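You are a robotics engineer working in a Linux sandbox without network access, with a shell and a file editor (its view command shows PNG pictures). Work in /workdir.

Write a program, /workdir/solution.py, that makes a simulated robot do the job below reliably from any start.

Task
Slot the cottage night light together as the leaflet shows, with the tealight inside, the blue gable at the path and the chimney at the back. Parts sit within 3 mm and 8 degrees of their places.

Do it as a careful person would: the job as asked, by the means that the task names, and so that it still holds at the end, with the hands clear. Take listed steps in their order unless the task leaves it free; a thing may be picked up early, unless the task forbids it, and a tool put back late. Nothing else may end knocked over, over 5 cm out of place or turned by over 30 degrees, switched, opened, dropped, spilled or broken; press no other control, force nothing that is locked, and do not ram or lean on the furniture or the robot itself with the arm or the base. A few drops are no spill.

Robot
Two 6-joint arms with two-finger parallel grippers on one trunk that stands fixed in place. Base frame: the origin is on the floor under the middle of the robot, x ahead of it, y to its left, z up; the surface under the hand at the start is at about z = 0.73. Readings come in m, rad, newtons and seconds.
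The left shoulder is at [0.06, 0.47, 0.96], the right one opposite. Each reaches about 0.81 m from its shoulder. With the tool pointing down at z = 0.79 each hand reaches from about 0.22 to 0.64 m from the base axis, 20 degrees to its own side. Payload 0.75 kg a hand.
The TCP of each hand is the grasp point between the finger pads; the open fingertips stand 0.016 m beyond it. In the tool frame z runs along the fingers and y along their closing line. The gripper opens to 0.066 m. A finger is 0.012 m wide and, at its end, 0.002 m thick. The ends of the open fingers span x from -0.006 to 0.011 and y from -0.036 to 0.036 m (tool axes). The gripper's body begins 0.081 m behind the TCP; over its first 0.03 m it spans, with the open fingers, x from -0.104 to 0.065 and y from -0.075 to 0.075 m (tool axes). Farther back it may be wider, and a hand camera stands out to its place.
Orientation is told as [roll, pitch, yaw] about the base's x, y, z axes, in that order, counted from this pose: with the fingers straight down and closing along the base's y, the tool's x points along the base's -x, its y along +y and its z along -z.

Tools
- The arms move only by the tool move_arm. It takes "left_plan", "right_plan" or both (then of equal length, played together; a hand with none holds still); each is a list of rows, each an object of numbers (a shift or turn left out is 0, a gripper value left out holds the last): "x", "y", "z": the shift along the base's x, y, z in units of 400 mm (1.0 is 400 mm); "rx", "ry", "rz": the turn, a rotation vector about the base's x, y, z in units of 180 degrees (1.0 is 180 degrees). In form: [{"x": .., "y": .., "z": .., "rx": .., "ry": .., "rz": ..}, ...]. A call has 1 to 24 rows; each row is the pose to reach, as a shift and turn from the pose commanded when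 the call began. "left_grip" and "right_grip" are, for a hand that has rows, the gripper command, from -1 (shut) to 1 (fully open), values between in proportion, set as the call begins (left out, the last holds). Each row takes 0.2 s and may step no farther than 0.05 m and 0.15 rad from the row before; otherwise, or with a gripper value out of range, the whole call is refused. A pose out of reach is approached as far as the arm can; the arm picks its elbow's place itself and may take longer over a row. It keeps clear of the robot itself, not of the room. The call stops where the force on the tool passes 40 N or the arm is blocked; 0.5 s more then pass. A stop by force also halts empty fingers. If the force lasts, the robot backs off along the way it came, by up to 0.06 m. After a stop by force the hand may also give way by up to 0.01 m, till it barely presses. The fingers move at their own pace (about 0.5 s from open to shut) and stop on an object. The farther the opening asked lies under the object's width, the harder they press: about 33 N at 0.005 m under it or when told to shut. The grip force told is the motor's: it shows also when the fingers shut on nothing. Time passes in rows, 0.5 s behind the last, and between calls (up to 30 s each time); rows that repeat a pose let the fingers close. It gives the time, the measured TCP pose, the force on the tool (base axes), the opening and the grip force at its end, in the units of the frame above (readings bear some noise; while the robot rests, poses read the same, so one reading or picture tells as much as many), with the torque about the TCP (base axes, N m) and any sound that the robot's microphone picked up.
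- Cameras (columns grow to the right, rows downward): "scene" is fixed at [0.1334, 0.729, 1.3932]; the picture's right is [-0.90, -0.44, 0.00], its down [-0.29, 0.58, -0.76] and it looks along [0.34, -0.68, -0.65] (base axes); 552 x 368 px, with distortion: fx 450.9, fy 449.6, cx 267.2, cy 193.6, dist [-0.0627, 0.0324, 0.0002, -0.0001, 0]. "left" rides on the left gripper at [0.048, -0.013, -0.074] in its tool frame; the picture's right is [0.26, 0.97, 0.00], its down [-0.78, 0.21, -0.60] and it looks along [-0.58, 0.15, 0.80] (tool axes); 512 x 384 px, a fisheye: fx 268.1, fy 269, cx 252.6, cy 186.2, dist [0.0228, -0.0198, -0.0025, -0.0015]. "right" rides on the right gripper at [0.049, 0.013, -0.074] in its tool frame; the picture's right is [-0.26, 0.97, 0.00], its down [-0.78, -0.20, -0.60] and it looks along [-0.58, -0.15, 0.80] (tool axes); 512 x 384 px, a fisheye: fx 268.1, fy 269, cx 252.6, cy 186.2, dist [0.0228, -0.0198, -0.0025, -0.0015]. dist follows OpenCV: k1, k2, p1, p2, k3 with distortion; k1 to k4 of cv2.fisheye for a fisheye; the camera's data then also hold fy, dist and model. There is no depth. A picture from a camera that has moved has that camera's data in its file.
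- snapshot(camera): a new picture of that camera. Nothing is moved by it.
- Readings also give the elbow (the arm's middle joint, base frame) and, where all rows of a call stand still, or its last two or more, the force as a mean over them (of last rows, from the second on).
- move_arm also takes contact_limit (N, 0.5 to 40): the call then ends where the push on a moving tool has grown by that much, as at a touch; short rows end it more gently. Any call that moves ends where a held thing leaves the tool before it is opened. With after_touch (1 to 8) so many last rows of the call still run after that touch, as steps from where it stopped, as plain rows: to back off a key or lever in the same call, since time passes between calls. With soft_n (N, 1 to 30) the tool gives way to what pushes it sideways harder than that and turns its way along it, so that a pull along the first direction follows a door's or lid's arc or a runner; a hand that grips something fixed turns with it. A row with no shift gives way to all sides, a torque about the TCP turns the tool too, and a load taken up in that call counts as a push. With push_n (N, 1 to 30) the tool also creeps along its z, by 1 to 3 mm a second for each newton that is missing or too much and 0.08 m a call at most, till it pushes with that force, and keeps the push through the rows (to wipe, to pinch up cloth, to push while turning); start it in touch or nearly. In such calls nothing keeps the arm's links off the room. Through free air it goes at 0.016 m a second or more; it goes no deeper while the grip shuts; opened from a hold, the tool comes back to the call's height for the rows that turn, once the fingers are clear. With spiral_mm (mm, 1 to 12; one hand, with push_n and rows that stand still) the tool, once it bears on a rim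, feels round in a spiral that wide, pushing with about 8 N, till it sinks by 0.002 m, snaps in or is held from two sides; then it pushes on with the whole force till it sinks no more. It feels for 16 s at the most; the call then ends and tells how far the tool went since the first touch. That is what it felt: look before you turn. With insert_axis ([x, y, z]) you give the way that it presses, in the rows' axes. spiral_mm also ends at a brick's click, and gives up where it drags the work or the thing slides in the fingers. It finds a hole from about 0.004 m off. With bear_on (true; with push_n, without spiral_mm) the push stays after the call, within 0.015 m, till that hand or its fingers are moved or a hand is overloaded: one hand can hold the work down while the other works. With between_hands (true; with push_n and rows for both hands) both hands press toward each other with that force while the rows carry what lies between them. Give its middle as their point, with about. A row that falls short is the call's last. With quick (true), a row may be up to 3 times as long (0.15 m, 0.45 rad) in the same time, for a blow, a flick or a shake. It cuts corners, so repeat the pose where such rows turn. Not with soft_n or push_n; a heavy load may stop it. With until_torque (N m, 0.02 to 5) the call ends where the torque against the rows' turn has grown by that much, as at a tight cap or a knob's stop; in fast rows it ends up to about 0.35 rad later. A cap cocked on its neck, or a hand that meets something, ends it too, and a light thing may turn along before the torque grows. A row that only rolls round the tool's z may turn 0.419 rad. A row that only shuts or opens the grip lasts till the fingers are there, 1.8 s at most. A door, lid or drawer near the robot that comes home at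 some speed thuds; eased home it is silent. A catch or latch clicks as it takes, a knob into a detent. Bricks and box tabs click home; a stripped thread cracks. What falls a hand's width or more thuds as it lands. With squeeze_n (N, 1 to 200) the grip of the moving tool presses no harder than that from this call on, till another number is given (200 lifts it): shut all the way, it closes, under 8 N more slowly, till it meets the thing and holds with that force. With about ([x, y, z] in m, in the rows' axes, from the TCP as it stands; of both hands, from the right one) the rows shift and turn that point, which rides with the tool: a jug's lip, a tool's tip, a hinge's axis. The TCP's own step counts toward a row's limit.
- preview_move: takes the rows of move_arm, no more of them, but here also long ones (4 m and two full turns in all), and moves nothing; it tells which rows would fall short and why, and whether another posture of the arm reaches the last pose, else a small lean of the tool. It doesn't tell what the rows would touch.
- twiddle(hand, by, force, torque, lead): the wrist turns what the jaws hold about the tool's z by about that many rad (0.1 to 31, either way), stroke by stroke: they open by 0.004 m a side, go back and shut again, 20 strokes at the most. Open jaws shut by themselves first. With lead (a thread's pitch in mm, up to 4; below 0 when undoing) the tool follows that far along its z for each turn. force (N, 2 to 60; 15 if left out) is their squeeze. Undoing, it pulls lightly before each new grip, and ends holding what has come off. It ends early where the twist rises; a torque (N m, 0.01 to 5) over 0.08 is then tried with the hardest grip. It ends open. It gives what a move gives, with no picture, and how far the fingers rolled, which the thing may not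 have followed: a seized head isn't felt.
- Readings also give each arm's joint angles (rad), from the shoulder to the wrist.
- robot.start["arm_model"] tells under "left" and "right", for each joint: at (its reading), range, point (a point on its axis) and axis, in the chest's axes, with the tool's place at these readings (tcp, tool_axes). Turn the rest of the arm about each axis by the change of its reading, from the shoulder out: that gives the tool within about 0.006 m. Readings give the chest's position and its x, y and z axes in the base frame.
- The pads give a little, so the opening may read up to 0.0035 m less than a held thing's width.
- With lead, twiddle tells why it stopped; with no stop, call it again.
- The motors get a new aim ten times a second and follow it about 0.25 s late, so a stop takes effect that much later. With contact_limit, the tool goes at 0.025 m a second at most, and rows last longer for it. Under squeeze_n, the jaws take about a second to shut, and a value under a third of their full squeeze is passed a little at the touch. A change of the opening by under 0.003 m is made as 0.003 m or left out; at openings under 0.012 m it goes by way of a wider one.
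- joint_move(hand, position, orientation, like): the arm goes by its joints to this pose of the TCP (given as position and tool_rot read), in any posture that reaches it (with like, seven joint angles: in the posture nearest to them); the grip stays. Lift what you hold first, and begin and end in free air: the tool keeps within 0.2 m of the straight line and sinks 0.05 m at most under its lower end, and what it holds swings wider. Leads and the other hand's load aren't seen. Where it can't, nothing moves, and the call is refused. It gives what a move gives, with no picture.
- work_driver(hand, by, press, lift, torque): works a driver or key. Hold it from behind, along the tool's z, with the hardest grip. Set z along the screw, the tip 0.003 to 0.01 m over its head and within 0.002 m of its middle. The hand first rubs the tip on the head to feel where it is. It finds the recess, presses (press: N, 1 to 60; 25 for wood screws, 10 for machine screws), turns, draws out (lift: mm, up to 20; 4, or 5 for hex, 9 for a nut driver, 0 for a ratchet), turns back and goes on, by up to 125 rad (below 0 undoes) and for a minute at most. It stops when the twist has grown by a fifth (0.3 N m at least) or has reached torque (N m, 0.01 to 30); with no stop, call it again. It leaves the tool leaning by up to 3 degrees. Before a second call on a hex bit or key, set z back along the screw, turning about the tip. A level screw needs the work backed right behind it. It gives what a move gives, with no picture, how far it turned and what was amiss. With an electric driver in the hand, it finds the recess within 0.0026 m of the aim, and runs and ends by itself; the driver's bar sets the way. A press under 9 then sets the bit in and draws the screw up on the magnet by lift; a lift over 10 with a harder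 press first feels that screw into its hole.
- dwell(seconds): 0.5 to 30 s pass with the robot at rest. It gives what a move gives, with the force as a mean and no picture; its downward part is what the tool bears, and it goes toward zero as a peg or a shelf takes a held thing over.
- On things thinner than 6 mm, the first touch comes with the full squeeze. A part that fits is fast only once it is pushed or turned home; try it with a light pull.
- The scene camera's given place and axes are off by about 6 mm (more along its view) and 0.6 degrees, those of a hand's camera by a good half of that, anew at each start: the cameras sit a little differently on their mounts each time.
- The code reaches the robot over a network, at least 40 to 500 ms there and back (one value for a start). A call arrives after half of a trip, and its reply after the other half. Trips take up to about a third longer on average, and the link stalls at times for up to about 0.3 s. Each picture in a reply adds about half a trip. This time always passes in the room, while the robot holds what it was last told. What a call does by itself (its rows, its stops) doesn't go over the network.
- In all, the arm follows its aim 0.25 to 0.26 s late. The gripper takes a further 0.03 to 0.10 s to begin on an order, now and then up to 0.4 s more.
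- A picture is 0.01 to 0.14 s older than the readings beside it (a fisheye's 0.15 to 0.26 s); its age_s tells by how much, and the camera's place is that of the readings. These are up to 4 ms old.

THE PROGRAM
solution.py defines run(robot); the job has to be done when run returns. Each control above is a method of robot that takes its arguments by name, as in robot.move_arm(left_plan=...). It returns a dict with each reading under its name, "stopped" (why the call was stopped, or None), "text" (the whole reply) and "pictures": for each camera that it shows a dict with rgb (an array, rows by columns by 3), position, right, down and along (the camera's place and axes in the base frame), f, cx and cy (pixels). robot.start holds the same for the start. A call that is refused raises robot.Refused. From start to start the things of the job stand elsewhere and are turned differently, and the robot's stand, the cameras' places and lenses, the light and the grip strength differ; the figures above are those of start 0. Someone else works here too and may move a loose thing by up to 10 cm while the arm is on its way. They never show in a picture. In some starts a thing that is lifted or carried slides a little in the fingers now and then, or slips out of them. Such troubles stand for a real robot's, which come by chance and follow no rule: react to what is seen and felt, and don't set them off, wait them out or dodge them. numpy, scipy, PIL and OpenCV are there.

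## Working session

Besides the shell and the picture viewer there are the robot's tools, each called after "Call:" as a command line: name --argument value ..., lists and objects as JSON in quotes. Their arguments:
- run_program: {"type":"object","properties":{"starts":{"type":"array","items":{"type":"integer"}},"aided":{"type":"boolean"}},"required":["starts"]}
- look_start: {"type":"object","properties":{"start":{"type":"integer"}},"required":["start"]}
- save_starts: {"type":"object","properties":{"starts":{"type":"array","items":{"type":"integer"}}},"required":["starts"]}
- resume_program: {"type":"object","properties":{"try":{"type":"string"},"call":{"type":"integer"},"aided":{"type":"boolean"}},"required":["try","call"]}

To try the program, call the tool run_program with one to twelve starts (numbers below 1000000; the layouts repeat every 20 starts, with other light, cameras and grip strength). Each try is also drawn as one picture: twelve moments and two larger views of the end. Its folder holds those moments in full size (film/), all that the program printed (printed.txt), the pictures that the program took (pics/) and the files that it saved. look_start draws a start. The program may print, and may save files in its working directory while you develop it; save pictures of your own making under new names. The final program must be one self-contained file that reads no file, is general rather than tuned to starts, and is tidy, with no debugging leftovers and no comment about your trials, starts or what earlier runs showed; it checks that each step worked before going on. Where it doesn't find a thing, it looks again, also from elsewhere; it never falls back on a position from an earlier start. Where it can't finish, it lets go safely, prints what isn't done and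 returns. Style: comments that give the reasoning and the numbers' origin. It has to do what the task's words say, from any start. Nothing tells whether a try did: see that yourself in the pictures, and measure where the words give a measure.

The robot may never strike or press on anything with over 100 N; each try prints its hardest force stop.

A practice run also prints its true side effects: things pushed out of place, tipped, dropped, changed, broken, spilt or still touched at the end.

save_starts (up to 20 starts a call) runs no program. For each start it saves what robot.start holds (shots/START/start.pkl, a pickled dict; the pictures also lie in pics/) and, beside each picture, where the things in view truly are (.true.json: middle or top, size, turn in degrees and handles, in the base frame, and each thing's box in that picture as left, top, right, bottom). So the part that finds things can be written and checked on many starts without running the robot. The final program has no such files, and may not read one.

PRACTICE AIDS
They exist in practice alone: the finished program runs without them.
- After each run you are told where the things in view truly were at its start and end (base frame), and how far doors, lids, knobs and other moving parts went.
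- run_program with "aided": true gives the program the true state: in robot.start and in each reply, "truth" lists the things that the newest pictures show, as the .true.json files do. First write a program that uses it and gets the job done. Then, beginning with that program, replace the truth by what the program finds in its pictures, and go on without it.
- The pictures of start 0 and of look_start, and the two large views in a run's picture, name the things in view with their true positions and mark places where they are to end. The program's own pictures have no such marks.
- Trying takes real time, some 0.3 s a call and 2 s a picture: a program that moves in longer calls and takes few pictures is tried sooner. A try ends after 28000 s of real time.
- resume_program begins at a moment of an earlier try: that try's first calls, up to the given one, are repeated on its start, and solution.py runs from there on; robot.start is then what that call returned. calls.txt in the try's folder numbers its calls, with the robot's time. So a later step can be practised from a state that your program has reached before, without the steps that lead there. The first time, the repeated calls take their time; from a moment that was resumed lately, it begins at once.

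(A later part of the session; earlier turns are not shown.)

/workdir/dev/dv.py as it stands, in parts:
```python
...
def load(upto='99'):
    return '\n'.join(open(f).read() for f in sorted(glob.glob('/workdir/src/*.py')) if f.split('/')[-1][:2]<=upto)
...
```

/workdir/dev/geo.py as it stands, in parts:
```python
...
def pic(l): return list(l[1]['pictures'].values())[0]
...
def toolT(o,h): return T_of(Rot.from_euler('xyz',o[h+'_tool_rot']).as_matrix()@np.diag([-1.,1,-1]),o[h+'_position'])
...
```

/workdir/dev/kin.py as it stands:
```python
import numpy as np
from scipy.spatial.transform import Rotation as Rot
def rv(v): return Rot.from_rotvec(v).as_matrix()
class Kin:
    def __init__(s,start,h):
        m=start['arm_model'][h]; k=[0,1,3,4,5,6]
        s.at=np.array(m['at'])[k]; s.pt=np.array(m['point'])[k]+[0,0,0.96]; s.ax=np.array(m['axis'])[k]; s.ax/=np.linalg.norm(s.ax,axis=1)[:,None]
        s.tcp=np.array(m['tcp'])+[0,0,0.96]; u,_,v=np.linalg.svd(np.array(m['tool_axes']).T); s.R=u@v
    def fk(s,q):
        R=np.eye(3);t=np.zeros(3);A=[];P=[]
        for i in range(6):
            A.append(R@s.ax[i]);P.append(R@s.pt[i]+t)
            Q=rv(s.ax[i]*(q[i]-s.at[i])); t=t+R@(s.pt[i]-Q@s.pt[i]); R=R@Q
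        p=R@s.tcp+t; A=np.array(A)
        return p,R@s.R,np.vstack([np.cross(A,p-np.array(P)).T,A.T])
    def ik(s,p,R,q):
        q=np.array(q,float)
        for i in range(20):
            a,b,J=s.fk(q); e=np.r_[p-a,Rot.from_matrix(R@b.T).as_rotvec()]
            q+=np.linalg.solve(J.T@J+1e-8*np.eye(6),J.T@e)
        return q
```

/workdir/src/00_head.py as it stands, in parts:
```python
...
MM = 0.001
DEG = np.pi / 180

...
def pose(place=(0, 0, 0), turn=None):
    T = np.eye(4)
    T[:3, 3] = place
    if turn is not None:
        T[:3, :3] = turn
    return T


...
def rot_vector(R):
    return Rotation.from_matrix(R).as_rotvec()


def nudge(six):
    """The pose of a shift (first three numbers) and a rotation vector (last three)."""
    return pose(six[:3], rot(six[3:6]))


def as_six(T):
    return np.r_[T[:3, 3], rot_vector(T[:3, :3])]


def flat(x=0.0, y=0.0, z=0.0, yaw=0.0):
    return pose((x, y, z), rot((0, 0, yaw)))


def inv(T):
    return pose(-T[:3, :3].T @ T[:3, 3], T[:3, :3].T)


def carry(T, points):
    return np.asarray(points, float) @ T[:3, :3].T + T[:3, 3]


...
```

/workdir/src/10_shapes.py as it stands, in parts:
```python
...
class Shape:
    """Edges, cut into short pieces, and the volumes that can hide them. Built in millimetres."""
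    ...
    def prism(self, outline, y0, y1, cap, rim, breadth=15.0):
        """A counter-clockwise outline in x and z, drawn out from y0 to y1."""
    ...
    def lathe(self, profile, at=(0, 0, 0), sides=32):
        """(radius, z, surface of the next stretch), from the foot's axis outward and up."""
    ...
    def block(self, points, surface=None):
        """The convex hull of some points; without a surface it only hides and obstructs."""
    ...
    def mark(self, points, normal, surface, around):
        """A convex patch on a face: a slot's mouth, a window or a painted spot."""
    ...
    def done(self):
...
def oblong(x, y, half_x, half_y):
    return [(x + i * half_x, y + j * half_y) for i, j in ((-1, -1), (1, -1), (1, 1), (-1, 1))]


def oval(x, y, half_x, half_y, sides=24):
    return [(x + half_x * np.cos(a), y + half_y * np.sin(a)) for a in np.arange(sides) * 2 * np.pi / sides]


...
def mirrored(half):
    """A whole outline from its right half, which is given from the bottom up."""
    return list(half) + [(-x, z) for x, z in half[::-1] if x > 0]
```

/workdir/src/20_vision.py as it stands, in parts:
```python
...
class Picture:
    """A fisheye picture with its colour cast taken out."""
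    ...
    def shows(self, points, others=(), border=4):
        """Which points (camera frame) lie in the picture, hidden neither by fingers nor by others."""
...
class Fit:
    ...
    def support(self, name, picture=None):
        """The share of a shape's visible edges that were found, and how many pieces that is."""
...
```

Call:
run_program --starts '[0,1,3]' --aided true

```text
start 0: the program ran to its end; ended at 258 s after 214 calls; force stops 0; side effects: none; picture: runs/007_start0/film.png
truly, at the start (base frame, m): cottage base middle [0.483, -0.01, 0.738], turned -95.0 degrees; door gable middle [0.476, 0.388, 0.783], turned -78.0 degrees; side wall panel middle [0.41, 0.374, 0.76], turned -78.0 degrees; tabbed tree half middle [0.348, 0.36, 0.769], turned -78.0 degrees; picket fence middle [0.288, 0.348, 0.753], turned -78.0 degrees; window gable middle [0.501, 0.27, 0.783], turned -78.0 degrees; side wall panel middle [0.435, 0.256, 0.76], turned -78.0 degrees; tabbed tree half middle [0.373, 0.243, 0.769], turned -78.0 degrees; picket fence middle [0.313, 0.23, 0.753], turned -78.0 degrees; pointed tree half middle [0.443, -0.36, 0.769], turned -91.0 degrees; pointed tree half middle [0.508, -0.361, 0.769], turned -91.0 degrees; battery tealight middle [0.464, -0.259, 0.762], turned -98.0 degrees; cottage roof middle [0.583, -0.396, 0.772], turned -73.0 degrees; chimney pot middle [0.596, -0.224, 0.743], turned 88.0 degrees; snowman figure middle [0.432, -0.471, 0.755], turned -146.0 degrees; roof board middle [0.415, -0.284, 0.736], turned -91.0 degrees
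truly, at the end (base frame, m): cottage base middle [0.483, -0.01, 0.738], turned -95.0 degrees; door gable middle [0.476, 0.388, 0.783], turned -78.0 degrees; side wall panel middle [0.41, 0.374, 0.76], turned -78.0 degrees; tabbed tree half middle [0.348, 0.36, 0.769], turned -78.0 degrees; picket fence middle [0.288, 0.348, 0.753], turned -78.0 degrees; window gable middle [0.501, 0.27, 0.783], turned -78.0 degrees; side wall panel middle [0.435, 0.256, 0.76], turned -78.0 degrees; tabbed tree half middle [0.373, 0.243, 0.769], turned -78.0 degrees; picket fence middle [0.313, 0.23, 0.753], turned -78.0 degrees; pointed tree half middle [0.443, -0.36, 0.769], turned -91.0 degrees; pointed tree half middle [0.508, -0.361, 0.769], turned -91.0 degrees; battery tealight middle [0.464, -0.259, 0.762], turned -98.0 degrees; cottage roof middle [0.583, -0.396, 0.772], turned -73.0 degrees; chimney pot middle [0.596, -0.224, 0.743], turned 88.0 degrees; snowman figure middle [0.432, -0.471, 0.755], turned -146.0 degrees; wall board middle [0.394, 0.309, 0.736], turned -78.0 degrees
  34.22   19.38 -145.34] F [7.7, 9.4, -4.5] op 0.0658 None []
right t 231.1 cmd [0.3918 0.0211 0.9056] err mm [ 75.5 -75.3 -18.9] deg [  60.25    8.68 -136.73] F [-8.6, -9.6, -0.1] op 0.0658 None []
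right t 233.6 cmd [ 0.3495 -0.0239  0.9186] err mm [ 89.2 -58.7 -21.7] deg [  35.01  -30.71 -170.99] F [-4.6, -5.0, 1.0] op 0.0658 None []
right t 234.5 cmd [ 0.403  -0.0508  0.8692] err mm [ 35.7 -31.8  27.6] deg [-23.39  -3.24 167.21] F [-3.9, -5.1, 1.1] op 0.0658 None []
right t 235.4 cmd [ 0.391  -0.0388  0.8572] err mm [ 32.1 -31.   26.7] deg [-32.71   8.58 166.12] F [-8.9, -11.6, 0.0] op 0.0658 None []
right t 236.6 cmd [ 0.403  -0.0508  0.8692] err mm [ 36.  -34.5  12.3] deg [-22.08  -1.5  167.56] F [8.5, 9.6, -2.0] op 0.0658 None []
right t 237.5 cmd [ 0.3961 -0.2075  0.8455] err mm [ 39.1 115.4  36.3] deg [-24.29 -20.56 161.59] F [10.5, 11.6, -2.1] op 0.0658 None []
right t 238.7 cmd [ 0.4103 -0.0497  0.91  ] err mm [ 28.3 -22.6 -13.7] deg [  -2.48  -12.65 -147.52] F [2.7, 1.5, -0.4] op 0.0658 None []
right t 239.6 cmd [ 0.4635 -0.0916  0.9814] err mm [-19.3  16.3 -81.3] deg [ 10.67 -15.15 166.59] F [12.7, 13.9, -0.2] op 0.0658 None []
right t 240.5 cmd [ 0.4866 -0.0867  0.899 ] err mm [-43.8  10.4   2.6] deg [-11.86  -4.63  83.84] F [5.6, 7.3, -0.4] op 0.0658 None []
right t 241.4 cmd [ 0.4986 -0.0747  0.911 ] err mm [-54.5  -0.3 -12.8] deg [-16.87  -5.38  80.  ] F [10.4, 11.0, -1.5] op 0.0658 None []
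right t 242.6 cmd [ 0.4866 -0.0867  0.899 ] err mm [-54.8   2.2  -8.2] deg [-12.31  -0.62  81.32] F [12.9, 14.6, -0.6] op 0.0658 None []
right t 244.5 cmd [ 0.3904 -0.0893  0.9788] err mm [-54.8   2.8  -6.8] deg [-49.98   4.59  66.37] F [5.5, 12.1, -0.7] op 0.0658 None []
right t 248.0 cmd [ 0.4398 -0.0767  0.873 ] err mm [-53.3   0.8   4.9] deg [ 1.51 -3.64 82.02] F [1.0, 0.2, 3.7] op 0.0658 None []
right t 250.7 cmd [ 0.4333 -0.0655  0.8426] err mm [-54.    0.6   4.4] deg [-16.07 -20.87  77.3 ] F [1.8, 1.3, 3.2] op 0.0658 None []
right t 253.0 cmd [ 0.3876 -0.0873  0.8609] err mm [-54.9  -0.3  -6.5] deg [-32.21   0.23  76.19] F [6.8, 8.6, -3.6] op 0.0658 None []
right t 254.1 cmd [ 0.3756 -0.0993  0.8729] err mm [-54.8   0.2  -4.5] deg [-28.25  -2.73  77.74] F [6.1, 9.4, -2.2] op 0.0658 None []
right t 255.3 cmd [ 0.3876 -0.0873  0.8609] err mm [-55.8  -1.5   3.1] deg [-31.94  -0.66  75.56] F [-5.7, -7.5, 1.4] op 0.0658 None []
right t 257.9 cmd [ 0.36 -0.32  1.  ] err mm [-52.1   2.6   0.8] deg [26.61  5.07 77.46] F [6.8, 1.5, -1.2] op 0.0658 None []

start 1: the program ran to its end; ended at 277 s after 214 calls; force stops 0; side effects: none; picture: runs/007_start1/film.png
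truly, at the start (base frame, m): cottage base middle [0.491, 0.024, 0.738], turned -91.0 degrees; door gable middle [0.554, 0.367, 0.783], turned -90.0 degrees; side wall panel middle [0.487, 0.368, 0.76], turned -90.0 degrees; tabbed tree half middle [0.424, 0.368, 0.769], turned -90.0 degrees; picket fence middle [0.362, 0.368, 0.753], turned -90.0 degrees; window gable middle [0.554, 0.247, 0.783], turned -90.0 degrees; side wall panel middle [0.487, 0.248, 0.76], turned -90.0 degrees; tabbed tree half middle [0.423, 0.248, 0.769], turned -90.0 degrees; picket fence middle [0.362, 0.248, 0.753], turned -90.0 degrees; pointed tree half middle [0.474, -0.351, 0.769], turned -89.0 degrees; pointed tree half middle [0.539, -0.35, 0.769], turned -89.0 degrees; battery tealight middle [0.403, -0.161, 0.762], turned -107.0 degrees; cottage roof middle [0.516, -0.187, 0.772], turned 84.0 degrees; chimney pot middle [0.321, -0.267, 0.755], turned 133.0 degrees; snowman figure middle [0.459, -0.501, 0.755], turned 132.0 degrees; roof board middle [0.443, -0.277, 0.736], turned -89.0 degrees
truly, at the end (base frame, m): cottage base middle [0.493, 0.027, 0.738], turned -93.0 degrees; door gable middle [0.554, 0.367, 0.783], turned -90.0 degrees; side wall panel middle [0.487, 0.368, 0.76], turned -90.0 degrees; tabbed tree half middle [0.424, 0.368, 0.769], turned -90.0 degrees; picket fence middle [0.362, 0.368, 0.753], turned -90.0 degrees; window gable middle [0.554, 0.247, 0.783], turned -90.0 degrees; side wall panel middle [0.487, 0.248, 0.76], turned -90.0 degrees; tabbed tree half middle [0.423, 0.248, 0.769], turned -90.0 degrees; picket fence middle [0.362, 0.248, 0.753], turned -90.0 degrees; pointed tree half middle [0.474, -0.351, 0.769], turned -89.0 degrees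; pointed tree half middle [0.539, -0.35, 0.769], turned -89.0 degrees; battery tealight middle [0.403, -0.161, 0.762], turned -107.0 degrees; cottage roof middle [0.516, -0.187, 0.772], turned 84.0 degrees; chimney pot middle [0.321, -0.267, 0.755], turned 133.0 degrees; snowman figure middle [0.459, -0.501, 0.755], turned 132.0 degrees; wall board middle [0.457, 0.308, 0.736], turned -90.0 degrees
, -8.2, -0.7] op 0.0659 None []
right t 229.2 cmd [ 0.4488 -0.0501  0.9332] err mm [-4.2 -1.3 -4.4] deg [-0.98  2.15  0.34] F [-8.6, -11.6, -2.4] op 0.0659 None []
right t 234.6 cmd [ 0.3607 -0.0201  0.9732] err mm [  2.3  -0.7 -11.7] deg [-1.42  0.33 -0.45] F [10.5, 13.5, 2.6] op 0.0659 None []
right t 237.8 cmd [ 0.4308 -0.0871  0.8877] err mm [-0.1  0.8  5.4] deg [0.77 0.34 0.26] F [-0.1, 0.4, 2.7] op 0.0659 None []
right t 241.6 cmd [0.435  0.0049 0.8831] err mm [-0.8 -4.3 -3.3] deg [-1.49  1.99  0.05] F [-2.3, -4.1, 1.4] op 0.0659 None []
right t 242.6 cmd [ 0.423  -0.0071  0.8951] err mm [  0.8   0.4 -14.5] deg [-1.73  2.74  0.04] F [10.6, 13.3, -3.2] op 0.0659 None []
right t 243.8 cmd [0.435  0.0049 0.8831] err mm [-1.7 -3.  -2.7] deg [-1.53  1.68  0.17] F [-9.8, -11.8, -0.4] op 0.0659 None []
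right t 246.8 cmd [ 0.4881 -0.0764  0.8902] err mm [ 0.9 -0.7 -6.9] deg [-0.24  1.45  0.5 ] F [8.7, 5.5, -1.6] op 0.0659 None []
right t 249.2 cmd [ 0.4752 -0.0879  0.9227] err mm [  1.2  -0.2 -13. ] deg [-0.94  2.93 -0.17] F [9.3, 8.7, -2.6] op 0.0659 None []
right t 252.6 cmd [ 0.2941 -0.0363  0.8566] err mm [-0.3 -3.   0.8] deg [0.06 0.46 0.74] F [-1.6, -8.5, 0.8] op 0.0659 None []
right t 255.2 cmd [ 0.3643 -0.0044  0.9514] err mm [-0.5 -2.7 -8.2] deg [-0.77  1.38  0.54] F [-3.9, -5.9, -4.0] op 0.0659 None []
right t 256.2 cmd [ 0.3523 -0.0164  0.9394] err mm [ 1.9 -0.5 -9.4] deg [-1.24  2.05  0.44] F [6.0, 12.0, -1.7] op 0.0659 None []
right t 257.4 cmd [ 0.3643 -0.0044  0.9514] err mm [ 0.1 -3.6 -1.7] deg [-0.31  1.38  0.37] F [-6.3, -10.9, -2.0] op 0.0659 None []
right t 260.2 cmd [0.4265 0.0057 0.9045] err mm [ 0.8 -2.3 -3.2] deg [-0.79  2.05 -0.49] F [-10.7, -19.5, -1.5] op 0.0659 None []
right t 265.4 cmd [ 0.4011 -0.0541  0.881 ] err mm [ -1.8  -1.4 -11.6] deg [-1.49  0.13  0.34] F [7.6, 12.0, -3.0] op 0.0659 None []
right t 268.4 cmd [ 0.3709 -0.0504  0.8809] err mm [ 0.3 -3.2 -9.6] deg [-0.58  0.82 -0.31] F [6.0, 12.2, -3.9] op 0.0659 None []
right t 271.4 cmd [ 0.4885 -0.0655  0.8486] err mm [-2.2 -3.5 -1.4] deg [-0.51  1.96  0.36] F [-7.1, -6.3, 2.0] op 0.0659 None []
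right t 272.4 cmd [ 0.4765 -0.0535  0.8606] err mm [-2.6 -1.7 -2.6] deg [-0.45  1.72  0.24] F [-12.2, -10.1, -0.7] op 0.0659 None []
right t 273.6 cmd [ 0.4885 -0.0655  0.8486] err mm [ -1.7  -3.2 -16. ] deg [-1.74  2.85  0.52] F [14.4, 12.3, -3.1] op 0.0659 None []
right t 277.3 cmd [ 0.36 -0.32  1.  ] err mm [3.1 1.2 0.2] deg [0.17 0.23 0.52] F [8.5, 4.7, 1.3] op 0.0659 None []

start 3: the program ran to its end; ended at 303 s after 214 calls; force stops 0; side effects: none; picture: runs/007_start3/film.png
truly, at the start (base frame, m): cottage base middle [0.481, -0.006, 0.738], turned -91.0 degrees; door gable middle [0.481, 0.316, 0.783], turned -92.0 degrees; side wall panel middle [0.415, 0.319, 0.76], turned -92.0 degrees; tabbed tree half middle [0.351, 0.321, 0.769], turned -92.0 degrees; picket fence middle [0.29, 0.324, 0.753], turned -92.0 degrees; window gable middle [0.477, 0.196, 0.783], turned -92.0 degrees; side wall panel middle [0.41, 0.199, 0.76], turned -92.0 degrees; tabbed tree half middle [0.346, 0.202, 0.769], turned -92.0 degrees; picket fence middle [0.285, 0.204, 0.753], turned -92.0 degrees; pointed tree half middle [0.405, -0.405, 0.769], turned -94.0 degrees; pointed tree half middle [0.47, -0.409, 0.769], turned -94.0 degrees; battery tealight middle [0.32, -0.281, 0.762], turned -21.0 degrees; cottage roof middle [0.427, -0.264, 0.778], turned 12.0 degrees; chimney pot middle [0.309, -0.486, 0.743], turned 54.0 degrees; snowman figure middle [0.399, -0.476, 0.755], turned 84.0 degrees; roof board middle [0.38, -0.328, 0.736], turned -94.0 degrees
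truly, at the end (base frame, m): cottage base middle [0.481, -0.006, 0.738], turned -91.0 degrees; door gable middle [0.483, 0.317, 0.783], turned -92.0 degrees; side wall panel middle [0.415, 0.319, 0.76], turned -92.0 degrees; tabbed tree half middle [0.352, 0.322, 0.769], turned -92.0 degrees; picket fence middle [0.29, 0.324, 0.753], turned -92.0 degrees; window gable middle [0.478, 0.197, 0.783], turned -92.0 degrees; side wall panel middle [0.411, 0.199, 0.76], turned -92.0 degrees; tabbed tree half middle [0.383, 0.234, 0.744], turned -37.0 degrees; picket fence middle [0.286, 0.204, 0.753], turned -92.0 degrees; pointed tree half middle [0.405, -0.405, 0.769], turned -94.0 degrees; pointed tree half middle [0.47, -0.409, 0.769], turned -94.0 degrees; battery tealight middle [0.32, -0.281, 0.762], turned -21.0 degrees; cottage roof middle [0.427, -0.264, 0.778], turned 12.0 degrees; chimney pot middle [0.309, -0.486, 0.743], turned 54.0 degrees; snowman figure middle [0.399, -0.476, 0.755], turned 84.0 degrees; roof board middle [0.38, -0.328, 0.736], turned -94.0 degrees
 -10.0, -0.7] op 0.066 None []
right t 262.9 cmd [ 0.4424 -0.1017  0.8897] err mm [ 57.  -15.  -24.2] deg [-23.34  39.5  -88.28] F [-6.0, -4.6, 0.9] op 0.066 None []
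right t 264.1 cmd [ 0.4383 -0.0135  0.8828] err mm [ 57.8 -96.3 -20.1] deg [  10.82   38.78 -112.25] F [-11.0, -8.0, 1.5] op 0.066 None []
right t 267.9 cmd [ 0.3875 -0.0075  0.8557] err mm [ 59.2 -97.1 -30.7] deg [  40.37   23.81 -109.98] F [9.6, 12.3, -4.7] op 0.066 None []
right t 269.3 cmd [ 0.3755 -0.0195  0.8437] err mm [ 58.4 -97.1 -29.6] deg [  35.04   27.38 -110.02] F [9.1, 10.7, -4.2] op 0.066 None []
right t 270.6 cmd [ 0.3875 -0.0075  0.8557] err mm [ 58.6 -98.  -19.4] deg [  41.2    24.11 -109.33] F [-6.7, -9.3, 1.8] op 0.066 None []
right t 273.0 cmd [ 0.4221 -0.0613  0.9705] err mm [ 58.3 -93.7 -32.9] deg [  33.17  -19.57 -111.98] F [-0.9, -0.8, -5.8] op 0.066 None []
right t 275.4 cmd [ 0.4182 -0.0136  0.8977] err mm [ 60.4 -94.4 -17.6] deg [ 57.2  -40.03 -96.53] F [-0.7, -1.6, 3.6] op 0.066 None []
right t 278.6 cmd [ 0.4311 -0.1222  0.8695] err mm [ 59.3 -95.5 -28.8] deg [  14.69   22.12 -116.02] F [10.9, 6.9, -3.0] op 0.066 None []
right t 280.6 cmd [ 0.4468 -0.0426  0.9498] err mm [ 57.9 -95.2 -20.9] deg [  22.1     7.81 -116.84] F [-11.7, -10.1, -2.2] op 0.066 None []
right t 281.9 cmd [ 0.4588 -0.0546  0.9378] err mm [ 60.1 -97.9 -20.7] deg [  15.65   13.04 -117.55] F [-11.6, -9.9, -1.9] op 0.066 None []
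right t 283.2 cmd [ 0.4468 -0.0426  0.9498] err mm [ 59.  -93.6 -33.3] deg [  20.77    7.91 -116.47] F [15.0, 13.1, 0.2] op 0.066 None []
right t 286.0 cmd [ 0.4189 -0.0263  0.9126] err mm [ 59.8 -96.8 -19.8] deg [  37.7   -12.64 -111.81] F [-7.4, -8.4, 0.5] op 0.066 None []
right t 288.2 cmd [ 0.3716 -0.0361  0.9377] err mm [ 60.2 -95.5 -20.9] deg [ -13.61    2.45 -118.07] F [-11.1, -9.9, -3.1] op 0.066 None []
right t 292.8 cmd [ 0.4155 -0.0629  0.8898] err mm [ 58.3 -94.7 -28.7] deg [ 65.72 -31.35 -92.71] F [4.7, 8.0, -4.8] op 0.066 None []
right t 298.4 cmd [0.3671 0.035  0.8739] err mm [ 59.4 -97.2 -20. ] deg [  20.71   33.58 -112.6 ] F [-9.9, -8.9, 1.2] op 0.066 None []
right t 299.6 cmd [0.3551 0.047  0.8859] err mm [ 60.8 -98.1 -28.5] deg [  15.26   38.81 -111.17] F [7.7, 7.4, -1.9] op 0.066 None []
right t 300.9 cmd [0.3671 0.035  0.8739] err mm [ 57.9 -96.8 -19.8] deg [  20.27   33.76 -112.31] F [-9.1, -8.8, 0.4] op 0.066 None []
right t 302.7 cmd [ 0.36 -0.32  1.  ] err mm [  65.   149.4 -113.3] deg [  -9.37   17.73 -155.92] F [6.8, 4.9, -2.5] op 0.066 None []
```

```bash
ls /workdir/runs
```

```text
002_start1
003_start0
004_start0
005_start0
006_start0
007_start0
007_start1
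007_start3
```

```bash
cd /workdir; cat > src/12_parts.py <<'E'


# ---------------------------------------------------------------------------------------------
# The kit, in millimetres, as measured in close pictures. A panel's frame has x along it, y through
# it and z up from the edge that it stands on. The base's frame lies on its top, the path toward -y.
# ---------------------------------------------------------------------------------------------

PITCH = 0.82  # rise over run of gables and roof
TIERS = [(24, 0), (13, 20), (19, 20), (9, 40), (14.2, 40)]
GABLE_SLOTS, RECESS, SNOWMAN_HOLE = ((0, -10), (0, 54)), (0, 22), (-75, -30)
TREE_SLOTS, FENCE_SLOTS = ((-88, 25), (88, 25)), ((-65, -65), (65, -65))
SLOT = 2.3  # half the width of every slot, for 4 mm plywood
BASE_HEIGHT, RACK_HEIGHT = 16 * MM, 12 * MM


def level(points, z=0):
    return [(x, y, z) for x, y in points]


def base_shape():
    shape = Shape().block(box((-120, 120), (-80, 80), (-16, 0)), WOOD)
    holes = [oblong(*at, half, SLOT) for slots, half in ((GABLE_SLOTS, 20.3), (TREE_SLOTS, 12.3), (FENCE_SLOTS, 18.3))
             for at in slots]
    for hole in holes + [oval(*RECESS, 19.4, 19.4, 48), oval(*SNOWMAN_HOLE, 6.6, 6.6)]:
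        shape.mark(level(hole), UP, HOLE, WOOD)
    for stone in ((-2.3, -24.4), (2.2, -39.2), (-2.4, -53.9), (2.2, -68.5)):
        shape.mark(level(oval(*stone, 8.3, 5.8)), UP, STONE, WOOD)
    return shape.done()


def rack_shape():
    return Shape().block(box((-120, 120), (-140, 140), (-12, 0)), SLATE).done()


def tab(half):
    return [(half - 1.4, -9.5), (half, -8), (half, 0)]


def panel(half_outline, paint, windows=(), patches=()):
    """windows: x, z and half the size of a window of four panes."""
    shape = Shape().prism(mirrored(half_outline), -2, 2, paint, BURNT)
    panes = [oblong(x + i * (half + 0.9) / 2, z + j * (half + 0.9) / 2, (half - 0.9) / 2, (half - 0.9) / 2)
             for x, z, half in windows for i in (-1, 1) for j in (-1, 1)]
    for side in (-1, 1):
        for patch in panes + list(patches):
            shape.mark([(x, 2 * side, z) for x, z in patch], (0, side, 0), AMBER, paint)
    return shape.done()


def gable_shape(door):
    outline = tab(20) + [(46, 0), (46, 50.3), (39.5, 55.6), (38.35, 54), (38.35, 26), (33.65, 26), (33.65, 58),
                         (32.5, 61.3), (0, 88)]
    if door:
        return panel(outline, BLUE, [(0, 58.2, 5.2)])
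    return panel(outline, PLY, [(-15, 28, 6.3), (15, 28, 6.3)])


def wall_shape():
    return panel([(28.45, 0), (29.65, 2.5), (29.65, 26.3), (34.35, 26.3), (34.35, 2.5), (35.55, 0), (44, 0), (44, 52)],
                 PLY, [(-13, 28, 6.25), (13, 28, 6.25)])


def tabbed_shape():
    return panel(tab(12) + TIERS + [(5, 59.5), (2.35, 56.5), (2.35, 30)], GREEN)


def pointed_shape():
    return panel([(2.35, 30), (2.35, 2.8), (3.6, 0)] + TIERS + [(0, 71)], GREEN)


def fence_shape():
    pickets = [(x + dx, z) for x in (25, 12.5)
               for dx, z in ((4.7, 23.2), (0, 28.4), (-4.7, 23.2), (-4.7, 16.2), (-7.8, 16.2))]
    return panel(tab(18) + [(29.7, 0)] + pickets + [(4.7, 23.2), (0, 28.4)], WHITE)


PEG = (0, 32.5, 16.5)  # its foot, in the roof's frame: y along the ridge, from the peak of the underside


def roof_shape():
    shape = Shape().prism(mirrored([(0, 0), (54.1, -44.4), (56.1, -42), (5.4, -0.4), (5.4, 16.5)]), -50, 50, RED, RED, 3)
    return shape.lathe([(3.6, 0, RED), (3.6, 9.6, RED), (3, 10.5, RED), (0, 10.5, RED)], PEG, 16).done()


def tealight_shape():
    shape = Shape().lathe([(0, 0, WHITE), (18.2, 0, WHITE), (19, 1.4, WHITE), (19, 23, WHITE), (0, 23, WHITE)])
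    return shape.lathe([(2.6, 23, AMBER), (4.5, 29, AMBER), (3.5, 33.7, AMBER), (0, 41.4, AMBER)], sides=12).done()


def pot_shape():
    shape = Shape().lathe([(0, 0, CLAY), (8.8, 0, CLAY), (8.8, 23, CLAY), (10.6, 23, CLAY), (10.6, 27, CLAY), (0, 27, CLAY)])
    for z, side in ((0, -1), (27, 1)):
        shape.mark(level(oval(0, 0, 4.2, 4.2, 16), z), (0, 0, side), HOLE, CLAY)
    return shape.done()


def snowman_shape():
    """Its frame lies under its body; the peg hangs below."""
    return Shape().lathe([(0, -10, WHITE), (5.1, -10, WHITE), (6.3, -8.5, WHITE), (6.3, 0, WHITE), (9, 0, WHITE),
                          (11.2, 3.4, WHITE), (11.2, 12.5, WHITE), (7, 18.2, RED), (7, 20.8, WHITE), (6.5, 21.5, WHITE),
                          (6.5, 32, BLACK), (8, 32, BLACK), (8, 33.4, BLACK), (5, 33.4, BLACK), (5, 41, BLACK),
                          (0, 41, BLACK)], sides=24).done()


def finger_shape(side):
    """In the tool's frame with the grip shut: a wedge that is thinnest at its tip, and its knuckle."""
    wedge = box((-0.7, 9.3), (0.1, 1.6), (15,)) + box((-25.9, 23.85), (7, 31), (-56,))
    knuckle = [(x, y, z) for x, z in oval(16, -57, 13, 14, 8) + [(-26, -54), (-24, -85), (22, -85)] for y in (5.5, 30)]
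    return Shape().block(np.array(wedge) * (1, side, 1), GRIP).block(np.array(knuckle) * (1, side, 1)).done()
E
sed -i 's/^DEG = np.pi \/ 180/DEG = np.pi \/ 180\nUP = np.array([0.0, 0.0, 1.0])/' src/00_head.py
cd dev; cat > c1.py <<'E'
from dv import *
import kin,sys
MOUNT={'left':nudge([.0487,-.013,-.074,-.544,-.418,1.264]),'right':nudge([.0487,.013,-.074,-.448,-.582,1.759])}
F=[finger_shape(s) for s in(-1,1)]; B=base_shape()
def fing(M,op,name=None): return [(name,F[j],inv(M)@pose((0,s*op/2,0))) for j,s in enumerate((-1,1))]
if __name__=='__main__':
  out={}
  for N in (0,1,3):
    d=f'/workdir/runs/007_start{N}'; L=pickle.load(open(d+'/log.pkl','rb')); st=pickle.load(open(d+'/start.pkl','rb'))
    b=[t for t in st['truth'] if t['name']=='cottage base'][0]; TB=flat(*b['centre'][:2],.746,b['yaw']*DEG)
    for h in('left','right'):
        LL=[l for l in L if h in l[1]['pictures']]
        pcs=[Picture(pic(l)) for l in LL]; cast=np.median([p.cast for p in pcs],0); pcs=[Picture(pic(l),cast) for l in LL]
        f=Fit(pcs[:6],lambda x:[fing(MOUNT[h]@nudge(x),l[2][h+'_opening'],'f') for l in LL[:6]],[.002,.002,.0035,.005,.006,.006]); M=MOUNT[h]@nudge(f.x); print(N,h,'mount',f.x*1e3,f.support('f'))
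        rec=[]; good=[]
        for l,pc in zip(LL,pcs):
            pc.fingers=[t[1:] for t in fing(M,l[2][h+'_opening'])]; C=toolT(l[2],h)@M; best=None
            if pc.shows(carry(inv(C)@TB,B.points)).mean()<.35: continue
            for k in range(10):
                s0=np.random.default_rng(k).normal(size=6)*[.004,.004,.004,.04,.04,.04]
                if k==0 and good: s0=np.mean(good[-3:],0)
                try: g=Fit([pc],lambda x:[[('a',B,inv(C@nudge(x))@TB)]],[.01]*3+[.06]*3,start=s0,doubt=.5)
                except ValueError: continue
                if best is None or g.support('a')[1]>best.support('a')[1]: best=g
                if best.support('a')[0]>.85: break
            if best is not None and best.support('a')[0]>.8:
                good.append(best.x); rec.append(dict(tag=l[0],q=np.array(l[2][h+'_joint angles'])[[0,1,3,4,5,6]],read=toolT(l[2],h),true=C@nudge(best.x)@inv(M),cov=best.covariance,F=l[2][h+'_contact_force'],Tq=l[2][h+'_wrist_torque'],t=l[2]['time_s']))
        print(len(rec),'of',len(LL)); out[N,h]=dict(rec=rec,M=M,TB=TB,arm_model=st['arm_model'])
  pickle.dump(out,open('/workdir/v/cal.pkl','wb'))
  print(st['arm_model']['left']['range'],st['arm_model']['right']['range'])
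E
time python c1.py
```

```text
0 left mount [ 1.586 -0.139  1.517 -0.469  6.843  1.083] (np.float64(0.8984881754026568), np.float64(796.5962202629491))
36 of 48
0 right mount [-1.781  0.19  -4.148  6.108 -2.896  3.202] (np.float64(0.9268125575092605), np.float64(835.1866070809285))
37 of 48
1 left mount [-4.738  1.668  0.338 -2.358  1.446  1.651] (np.float64(0.8411291483847577), np.float64(746.5133390829778))
42 of 48
1 right mount [-2.983 -0.185 -3.104 -0.278 -6.743 -0.171] (np.float64(0.8886923303471909), np.float64(798.410687349039))
48 of 48
3 left mount [-2.325 -1.644  1.794  0.264  4.705  2.249] (np.float64(0.8403167002566229), np.float64(747.2601807966427))
31 of 48
3 right mount [-0.899  3.322 -0.298 -1.884 -0.928  2.265] (np.float64(0.8822467059585981), np.float64(785.4304055393986))
38 of 48
[[-3.05433, 3.05433], [-1.81514, 1.22173], [0.0, 0.0], [0.03491, 3.10669], [-3.05433, 3.05433], [-1.8326, 2.19911], [-3.05433, 3.05433]] [[-3.05433, 3.05433], [-1.81514, 1.22173], [0.0, 0.0], [0.03491, 3.10669], [-3.05433, 3.05433], [-1.8326, 2.19911], [-3.05433, 3.05433]]
real	0m48.446s
user	0m47.960s
sys	0m0.440s
```

```bash
cd /workdir/dev; cat > c2.py <<'E'
from dv import *
import kin
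from scipy.optimize import least_squares
D=pickle.load(open('/workdir/v/cal.pkl','rb'))
if __name__=='__main__':
  for (N,h),d in D.items():
    K=kin.Kin(d,h); rec=[r for r in d['rec'] if not(N==1 and h=='left' and 0)]
    # how well does the arm model give the readings?
    e=np.array([np.r_[K.fk(r['q'])[0]-r['read'][:3,3],rot_vector(K.fk(r['q'])[1]@r['read'][:3,:3].T)] for r in rec]); 
    print(N,h,'model-read mean',e.mean(0)*1e3,'sd',e.std(0)*1e3)
    # error as joint angles
    E=[]
    for r in rec:
        p,R,J=K.fk(r['q']); er=np.r_[r['true'][:3,3]-r['read'][:3,3],rot_vector(r['true'][:3,:3]@r['read'][:3,:3].T)]
        E.append(np.linalg.solve(J,er))
    E=np.array(E); print('   joint err median',np.median(E,0)*1e3,'mad',1.48*np.median(np.abs(E-np.median(E,0)),0)*1e3)
    if (N,h) in((1,'right'),):
        for r,x in zip(rec,E): print(r['tag'][0],r['q'].round(2),(x*1e3).round(0))
  print(K.at,K.pt,K.ax,K.tcp)
E
python c2.py
```

```text
0 left model-read mean [-0.107 -0.032  0.056  0.04   0.183 -0.057] sd [0.346 0.326 0.372 1.046 0.848 1.28 ]
   joint err median [  6.103  16.006 -24.105 -27.828  31.063  41.447] mad [ 3.508  3.409  8.473  6.3   12.809 11.035]
0 right model-read mean [-0.06   0.004 -0.106 -0.072  0.21  -0.172] sd [0.329 0.276 0.448 0.872 0.971 0.912]
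   joint err median [ 10.808 -24.804  47.526   8.4   -71.931  39.92 ] mad [ 2.969  8.082 30.858  5.273 18.622  6.911]
1 left model-read mean [-0.02  -0.116  0.04  -0.011 -0.118 -0.046] sd [0.324 0.283 0.291 0.996 1.063 1.092]
   joint err median [ 27.423   1.779  -0.809 -57.482 -15.427  20.329] mad [2.773 5.046 5.561 5.209 6.125 7.589]
1 right model-read mean [-0.053 -0.059 -0.032 -0.143  0.06  -0.158] sd [0.32  0.262 0.441 0.918 0.973 0.862]
   joint err median [ -7.565 -44.34   78.665  28.126 -78.192 -42.95 ] mad [ 4.354 18.054 39.343 10.342 24.948 19.636]
f [ 0.46 -0.06  1.83  0.    1.37  0.46] [-31.  -4. -14.  15. -16. -64.]
f [ 0.46 -0.06  1.84  0.    1.37  0.46] [-35.  -2.  -1.  21. -35. -69.]
f [ 0.46 -0.06  1.84  0.    1.37  0.46] [-25.  -8. -17.   9. -10. -58.]
v [ 0.94  0.6   1.21 -0.08  1.13 -1.76] [ -5. -43.  80.  30. -78. -41.]
v [ 1.28  0.62  1.29 -0.46  1.29  1.49] [  0. -61. 111.  12. -96.  -9.]
v [ 0.83  0.46  1.4  -0.41  1.1  -1.72] [-11. -31.  54.  27. -73. -39.]
v [ 0.88  0.51  1.24 -0.01  1.34  0.94] [-10. -30.  50.  23. -56. -44.]
a [ 0.88  0.5   1.26 -0.01  1.33  0.94] [-10. -31.  52.  23. -56. -44.]
v [ 0.52  0.78  1.25  0.77  1.08 -2.21] [-11.  -8.  14.  21. -16. -38.]
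v [ 0.98  0.79  1.   -0.14  0.9   1.09] [ -5. -52.  99.  34. -92. -39.]
v [ 0.93  0.94  0.73 -0.17  1.32 -0.66] [  -4.  -70.  140.   28. -116.  -27.]
v [ 1.03  0.72  0.92 -0.29  1.47  0.03] [ -5. -58. 105.  26. -94. -27.]
a [ 1.03  0.69  0.92 -0.3   1.48  0.04] [ -5. -59. 106.  27. -95. -27.]
v [ 0.83  0.88  0.81 -0.04  1.19 -0.36] [ -6. -49.  97.  34. -91. -42.]
v [0.72 0.22 1.92 0.21 0.69 0.6 ] [-26. -19.  20.  41. -26. -70.]
v [ 1.11  0.72  0.87 -0.26  1.34  0.81] [  -2.  -71.  131.   24. -104.  -20.]
v [ 1.    0.8   1.07 -0.44  0.87  1.68] [ -6. -50.  97.  20. -96. -20.]
a [ 1.    0.83  1.05 -0.44  0.87  1.68] [ -5. -49.  96.  17. -95. -17.]
v [ 1.26  0.5   1.41 -0.63  0.97  1.48] [ -1. -53.  92.  12. -86.  -6.]
v [ 1.    0.48  1.67 -0.34  0.76 -0.1 ] [-13. -33.  56.  33. -72. -46.]
v [ 1.18  0.56  1.35 -0.64  1.02  0.68] [ -4. -54.  96.  15. -95. -10.]
v [ 0.76  0.8   0.72  0.03  1.4  -2.16] [ -7. -53. 101.  35. -84. -45.]
a [ 0.76  0.81  0.7   0.03  1.41 -2.16] [ -8. -56. 107.  36. -88. -45.]
v [0.94 0.43 1.66 0.22 0.52 0.4 ] [-12. -30.  50.  64. -53. -78.]
v [ 0.89  0.83  0.98 -0.3   1.08  0.5 ] [ -6. -45.  88.  24. -94. -29.]
v [ 0.82  0.83  0.74 -0.15  1.35 -1.56] [ -6. -55. 106.  33. -94. -34.]
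v [ 0.91  0.82  0.89 -0.04  1.47 -0.73] [ -4. -53. 102.  23. -90. -38.]
a [ 0.91  0.8   0.9  -0.04  1.47 -0.72] [ -5. -53. 102.  25. -90. -38.]
v [ 0.98  0.92  0.72 -0.27  1.32 -1.08] [  -3.  -78.  154.   28. -122.  -20.]
v [ 0.75  0.51  1.59  0.13  0.66 -0.46] [-17. -20.  36.  57. -52. -74.]
v [ 0.86  0.69  0.94 -0.02  1.18 -0.55] [-10. -45.  84.  44. -82. -50.]
v [ 0.59  0.65  1.2   0.51  1.18 -1.83] [-11. -15.  27.  32. -29. -50.]
a [ 0.6   0.64  1.21  0.52  1.17 -1.84] [-11. -14.  25.  31. -27. -49.]
v [ 0.95  0.64  1.12 -0.39  1.18 -1.48] [ -6. -47.  88.  27. -90. -26.]
v [0.96 0.49 1.22 0.05 1.18 1.28] [ -9. -38.  63.  31. -59. -46.]
v [ 0.68  0.44  1.64  0.56  0.68 -0.66] [-18. -16.  28.  54. -31. -73.]
v [ 0.91  0.71  1.13 -0.03  0.93 -1.74] [ -7. -41.  79.  42. -79. -50.]
a [ 0.91  0.71  1.13 -0.04  0.93 -1.73] [ -6. -40.  76.  40. -76. -49.]
v [ 0.58  0.72  1.16  0.55  1.06 -1.18] [-11. -14.  29.  39. -34. -55.]
v [ 0.74  0.62  1.16 -0.    1.11 -1.29] [-11. -26.  49.  40. -61. -53.]
v [ 1.3   0.51  1.67 -0.76  0.92  1.19] [  1. -44.  78.   2. -76.   2.]
v [ 1.08  0.46  1.38 -0.31  0.92 -0.29] [-10. -44.  68.  43. -72. -47.]
a [ 1.08  0.45  1.38 -0.3   0.92 -0.29] [-10. -44.  67.  43. -71. -48.]
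v [ 1.07  0.9   0.74 -0.51  1.4  -1.25] [  -1.  -87.  171.   21. -127.    7.]
v [ 1.02  0.67  1.25 -0.4   1.17  1.57] [ -8. -45.  84.  16. -87. -23.]
v [ 1.07  0.45  1.71 -0.66  0.64  0.74] [-13. -39.  62.  24. -80. -35.]
v [ 0.71  0.74  1.2   0.18  0.92 -1.32] [-10. -24.  48.  45. -59. -60.]
a [ 0.71  0.78  1.17  0.17  0.93 -1.31] [ -9. -25.  50.  42. -61. -58.]
3 left model-read mean [ 0.008  0.012 -0.047  0.013  0.047  0.02 ] sd [0.199 0.279 0.344 0.967 0.796 0.759]
   joint err median [-16.155 -13.376  15.599  52.813 -15.555  26.311] mad [ 2.031  4.463 14.27   7.118  7.215 13.776]
3 right model-read mean [-0.032  0.028  0.03   0.174 -0.357 -0.018] sd [0.289 0.26  0.327 1.066 1.072 1.138]
   joint err median [  2.079  -3.288   9.91    6.951 -22.161 -11.436] mad [ 2.921  3.904 12.212  4.981  8.965  6.093]
[ 0.763  0.342  1.408 -0.001  1.41   0.756] [[ 0.06  -0.47   0.912]
 [ 0.06  -0.47   0.96 ]
 [ 0.173 -0.362  1.223]
 [ 0.316 -0.226  1.187]
 [ 0.387 -0.158  1.169]
 [ 0.385 -0.159  1.065]] [[ 0.     0.     1.   ]
 [-0.691  0.723  0.   ]
 [-0.691  0.723  0.   ]
 [ 0.711  0.68  -0.178]
 [-0.691  0.723 -0.001]
 [-0.012 -0.013 -1.   ]] [ 0.384 -0.16   0.969]
```

```bash
cd /workdir/dev; cat > c3.py <<'E'
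from c2 import *
def frames(K,q):
    R=np.eye(3);t=np.zeros(3);A=[];P=[]
    for i in range(6):
        A.append(R@K.ax[i]);P.append(R@K.pt[i]+t)
        Q=kin.rv(K.ax[i]*(q[i]-K.at[i])); t=t+R@(K.pt[i]-Q@K.pt[i]); R=R@Q
    return np.array(A),np.array(P),R@K.tcp+t,R@K.R
def tau(K,q):
    A,P,p,R=frames(K,q)
    ms=[(0.8,(P[1]+P[2])/2,1),(0.4,P[2]*.7+P[4]*.3,2),(0.4,P[2]*.3+P[4]*.7,3),(0.75,p-R[:,2]*.115+R[:,0]*0.005,5)]
    return np.array([sum(m*9.81*np.cross(c-P[j],-UP)@A[j] for m,c,k in ms if k>=j) for j in range(6)])
def FK(K,q): p,R,_=K.fk(q); return pose(p,R)
def run(sig,verbose=True):
  tot=[]
  for (N,h),d in D.items():
    K=kin.Kin(d,h); rec=d['rec']; TT=[tau(K,r['q']) for r in rec]; iv=[inv(FK(K,r['q']))@r['read'] for r in rec]; TB=d['TB']; M=d['M']
    sg=np.array(sig,float)*1e-3
    def res(v,raw=False):
        v=v*sg; o=[]
        for r,t,i in zip(rec,TT,iv):
            T=TB@nudge(v[6:12])@inv(TB)@FK(K,r['q']+v[:6]+v[18:24]*t+v[24:30]*np.tanh(t/.05))@i@nudge(v[12:18])
            o.append(as_six(inv(T@pose((0,0,.08)))@r['true']@pose((0,0,.08))))
        o=np.array(o)
        return o if raw else np.r_[(o/np.r_[[.001]*3,[.003]*3]).ravel(),v/(sg+1e-12)]
    o=least_squares(res,np.zeros(len(sg)),loss='soft_l1',max_nfev=8); e=res(o.x,1); v=o.x*sg*1e3
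    print(N,h,'res',(1.48*np.median(np.abs(e),0)*1e3).round(1),*(['\n   dq',v[:6].round(0),'W',v[6:12].round(1),'X',v[12:18].round(1),'flex',v[18:24].round(1),'lash',v[24:].round(1)] if verbose else []))
if __name__=='__main__':
    print('joints only'); run([30]*6+[1,1,1,0,0,9]+[0]*18,False)
    print('joints+tool'); run([30]*6+[1,1,1,0,0,9]+[10]*3+[40]*3+[0]*12,False)
    print('joints+flex'); run([30]*6+[1,1,1,0,0,9]+[0]*6+[30]*6+[0]*6,False)
    print('all'); run([30]*6+[10,10,10,10,10,9]+[10]*3+[40]*3+[30]*6+[10]*6)
E
time python c3.py
```

```text
joints only
0 left res [1.2 0.6 1.1 2.8 2.8 1. ]
0 right res [3.  1.2 1.3 4.  4.  3. ]
1 left res [1.1 0.5 1.6 3.2 3.3 3.1]
1 right res [1.7 2.5 1.1 2.6 4.5 3.7]
3 left res [1.5 0.8 1.2 3.6 2.4 2.3]
3 right res [1.4 0.6 0.6 2.6 2.6 1.2]
joints+tool
0 left res [0.9 0.7 0.7 3.4 2.  1.6]
0 right res [1.8 1.2 1.4 3.3 2.2 3.5]
1 left res [0.5 0.3 1.  2.9 4.2 3.7]
1 right res [ 2.9  4.3  2.  21.8 10.9  2.8]
3 left res [0.8 0.6 1.4 3.3 3.1 2.5]
3 right res [0.4 0.4 0.6 1.7 2.9 1.1]
joints+flex
0 left res [1.1 0.5 1.  2.1 2.3 1.1]
0 right res [2.2 0.8 1.3 4.  4.  1.9]
1 left res [1.1 1.2 2.2 7.9 3.9 9.4]
1 right res [1.3 1.4 0.9 3.9 6.8 2.9]
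3 left res [ 2.6  2.5  2.5 19.1  9.5 30.2]
3 right res [1.4 0.6 0.5 2.5 2.4 1.2]
all
0 left res [0.7 0.5 0.6 2.2 2.2 1.2] 
   dq [  1.   7.  -3. -27.  22.  13.] W [ 1.4 -2.1 -0.2 -4.7  3.4  1.2] X [ -0.9   0.3   1.8   0.6   0.1 -23.5] flex [ 0.   0.1 -2.7 -8.3 -5.4 -0.2] lash [-0.   0.8 -0.4  1.1  0.7 -0.3]
0 right res [1.7 2.2 2.  4.5 3.9 5.6] 
   dq [  4.  -2.  -2.   6. -23.  12.] W [ 1.8 -5.5 -4.   2.1  2.5 -1.2] X [-1.5  0.4  2.6  2.3 -1.2 21.2] flex [ 0.   0.4 -5.6  2.2 -0.6  0. ] lash [ 0.  -0.2 -0.2  1.6 -0.5  0. ]
1 left res [ 2.5  1.4  2.9 12.5  9.4  8.3] 
   dq [ 16.   2.   0. -37. -12.   2.] W [ 1.5 -2.  -0.2  1.8  1.5 -0.2] X [ 1.6 -1.  -0.2  8.   8.2 -2.9] flex [-0.  -0.1 -1.6 -6.1  4.4 -0. ] lash [-0.   0.2  0.  -1.6  1.2 -0.1]
1 right res [0.7 0.5 0.3 3.4 1.4 8.4] 
   dq [ 14.  -3.   1.  22. -39.  -3.] W [13.3  1.9 -0.4 -2.4  3.9  6.6] X [-1.2 -0.3 -1.3 -0.1 -2.5 -5.7] flex [ 0.   0.7 -0.2 -1.  -2.4 -0.3] lash [ 0.  -0.3  0.1 -0.1 -1.4 -0.6]
3 left res [ 2.2  1.5  1.6 16.6 14.7 19.7] 
   dq [-12.  -1.   1.  23.  -1.  10.] W [-1.1 -0.8  0.1 -0.8 -0.9  1. ] X [ -1.9   1.9  -1.  -12.6  -7.6 -18.3] flex [-0.   0.6 -1.   3.5 -0.6 -0.2] lash [ 0.  -0.1  0.1  1.  -0.3 -0.4]
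3 right res [0.3 0.4 0.5 2.2 2.2 1. ] 
   dq [ -1.   0.   5.  13. -14.  -5.] W [ 3.7 -3.  -2.7 -1.2 -8.4 -0.1] X [ -1.1   0.2   0.5   0.8   0.  -11.4] flex [-0.   0.3 -3.9 -7.1 -1.4 -0.7] lash [-0.   0.   0.6 -0.7 -1.9 -1.7]
real	0m35.220s
user	0m37.917s
sys	0m0.036s
```

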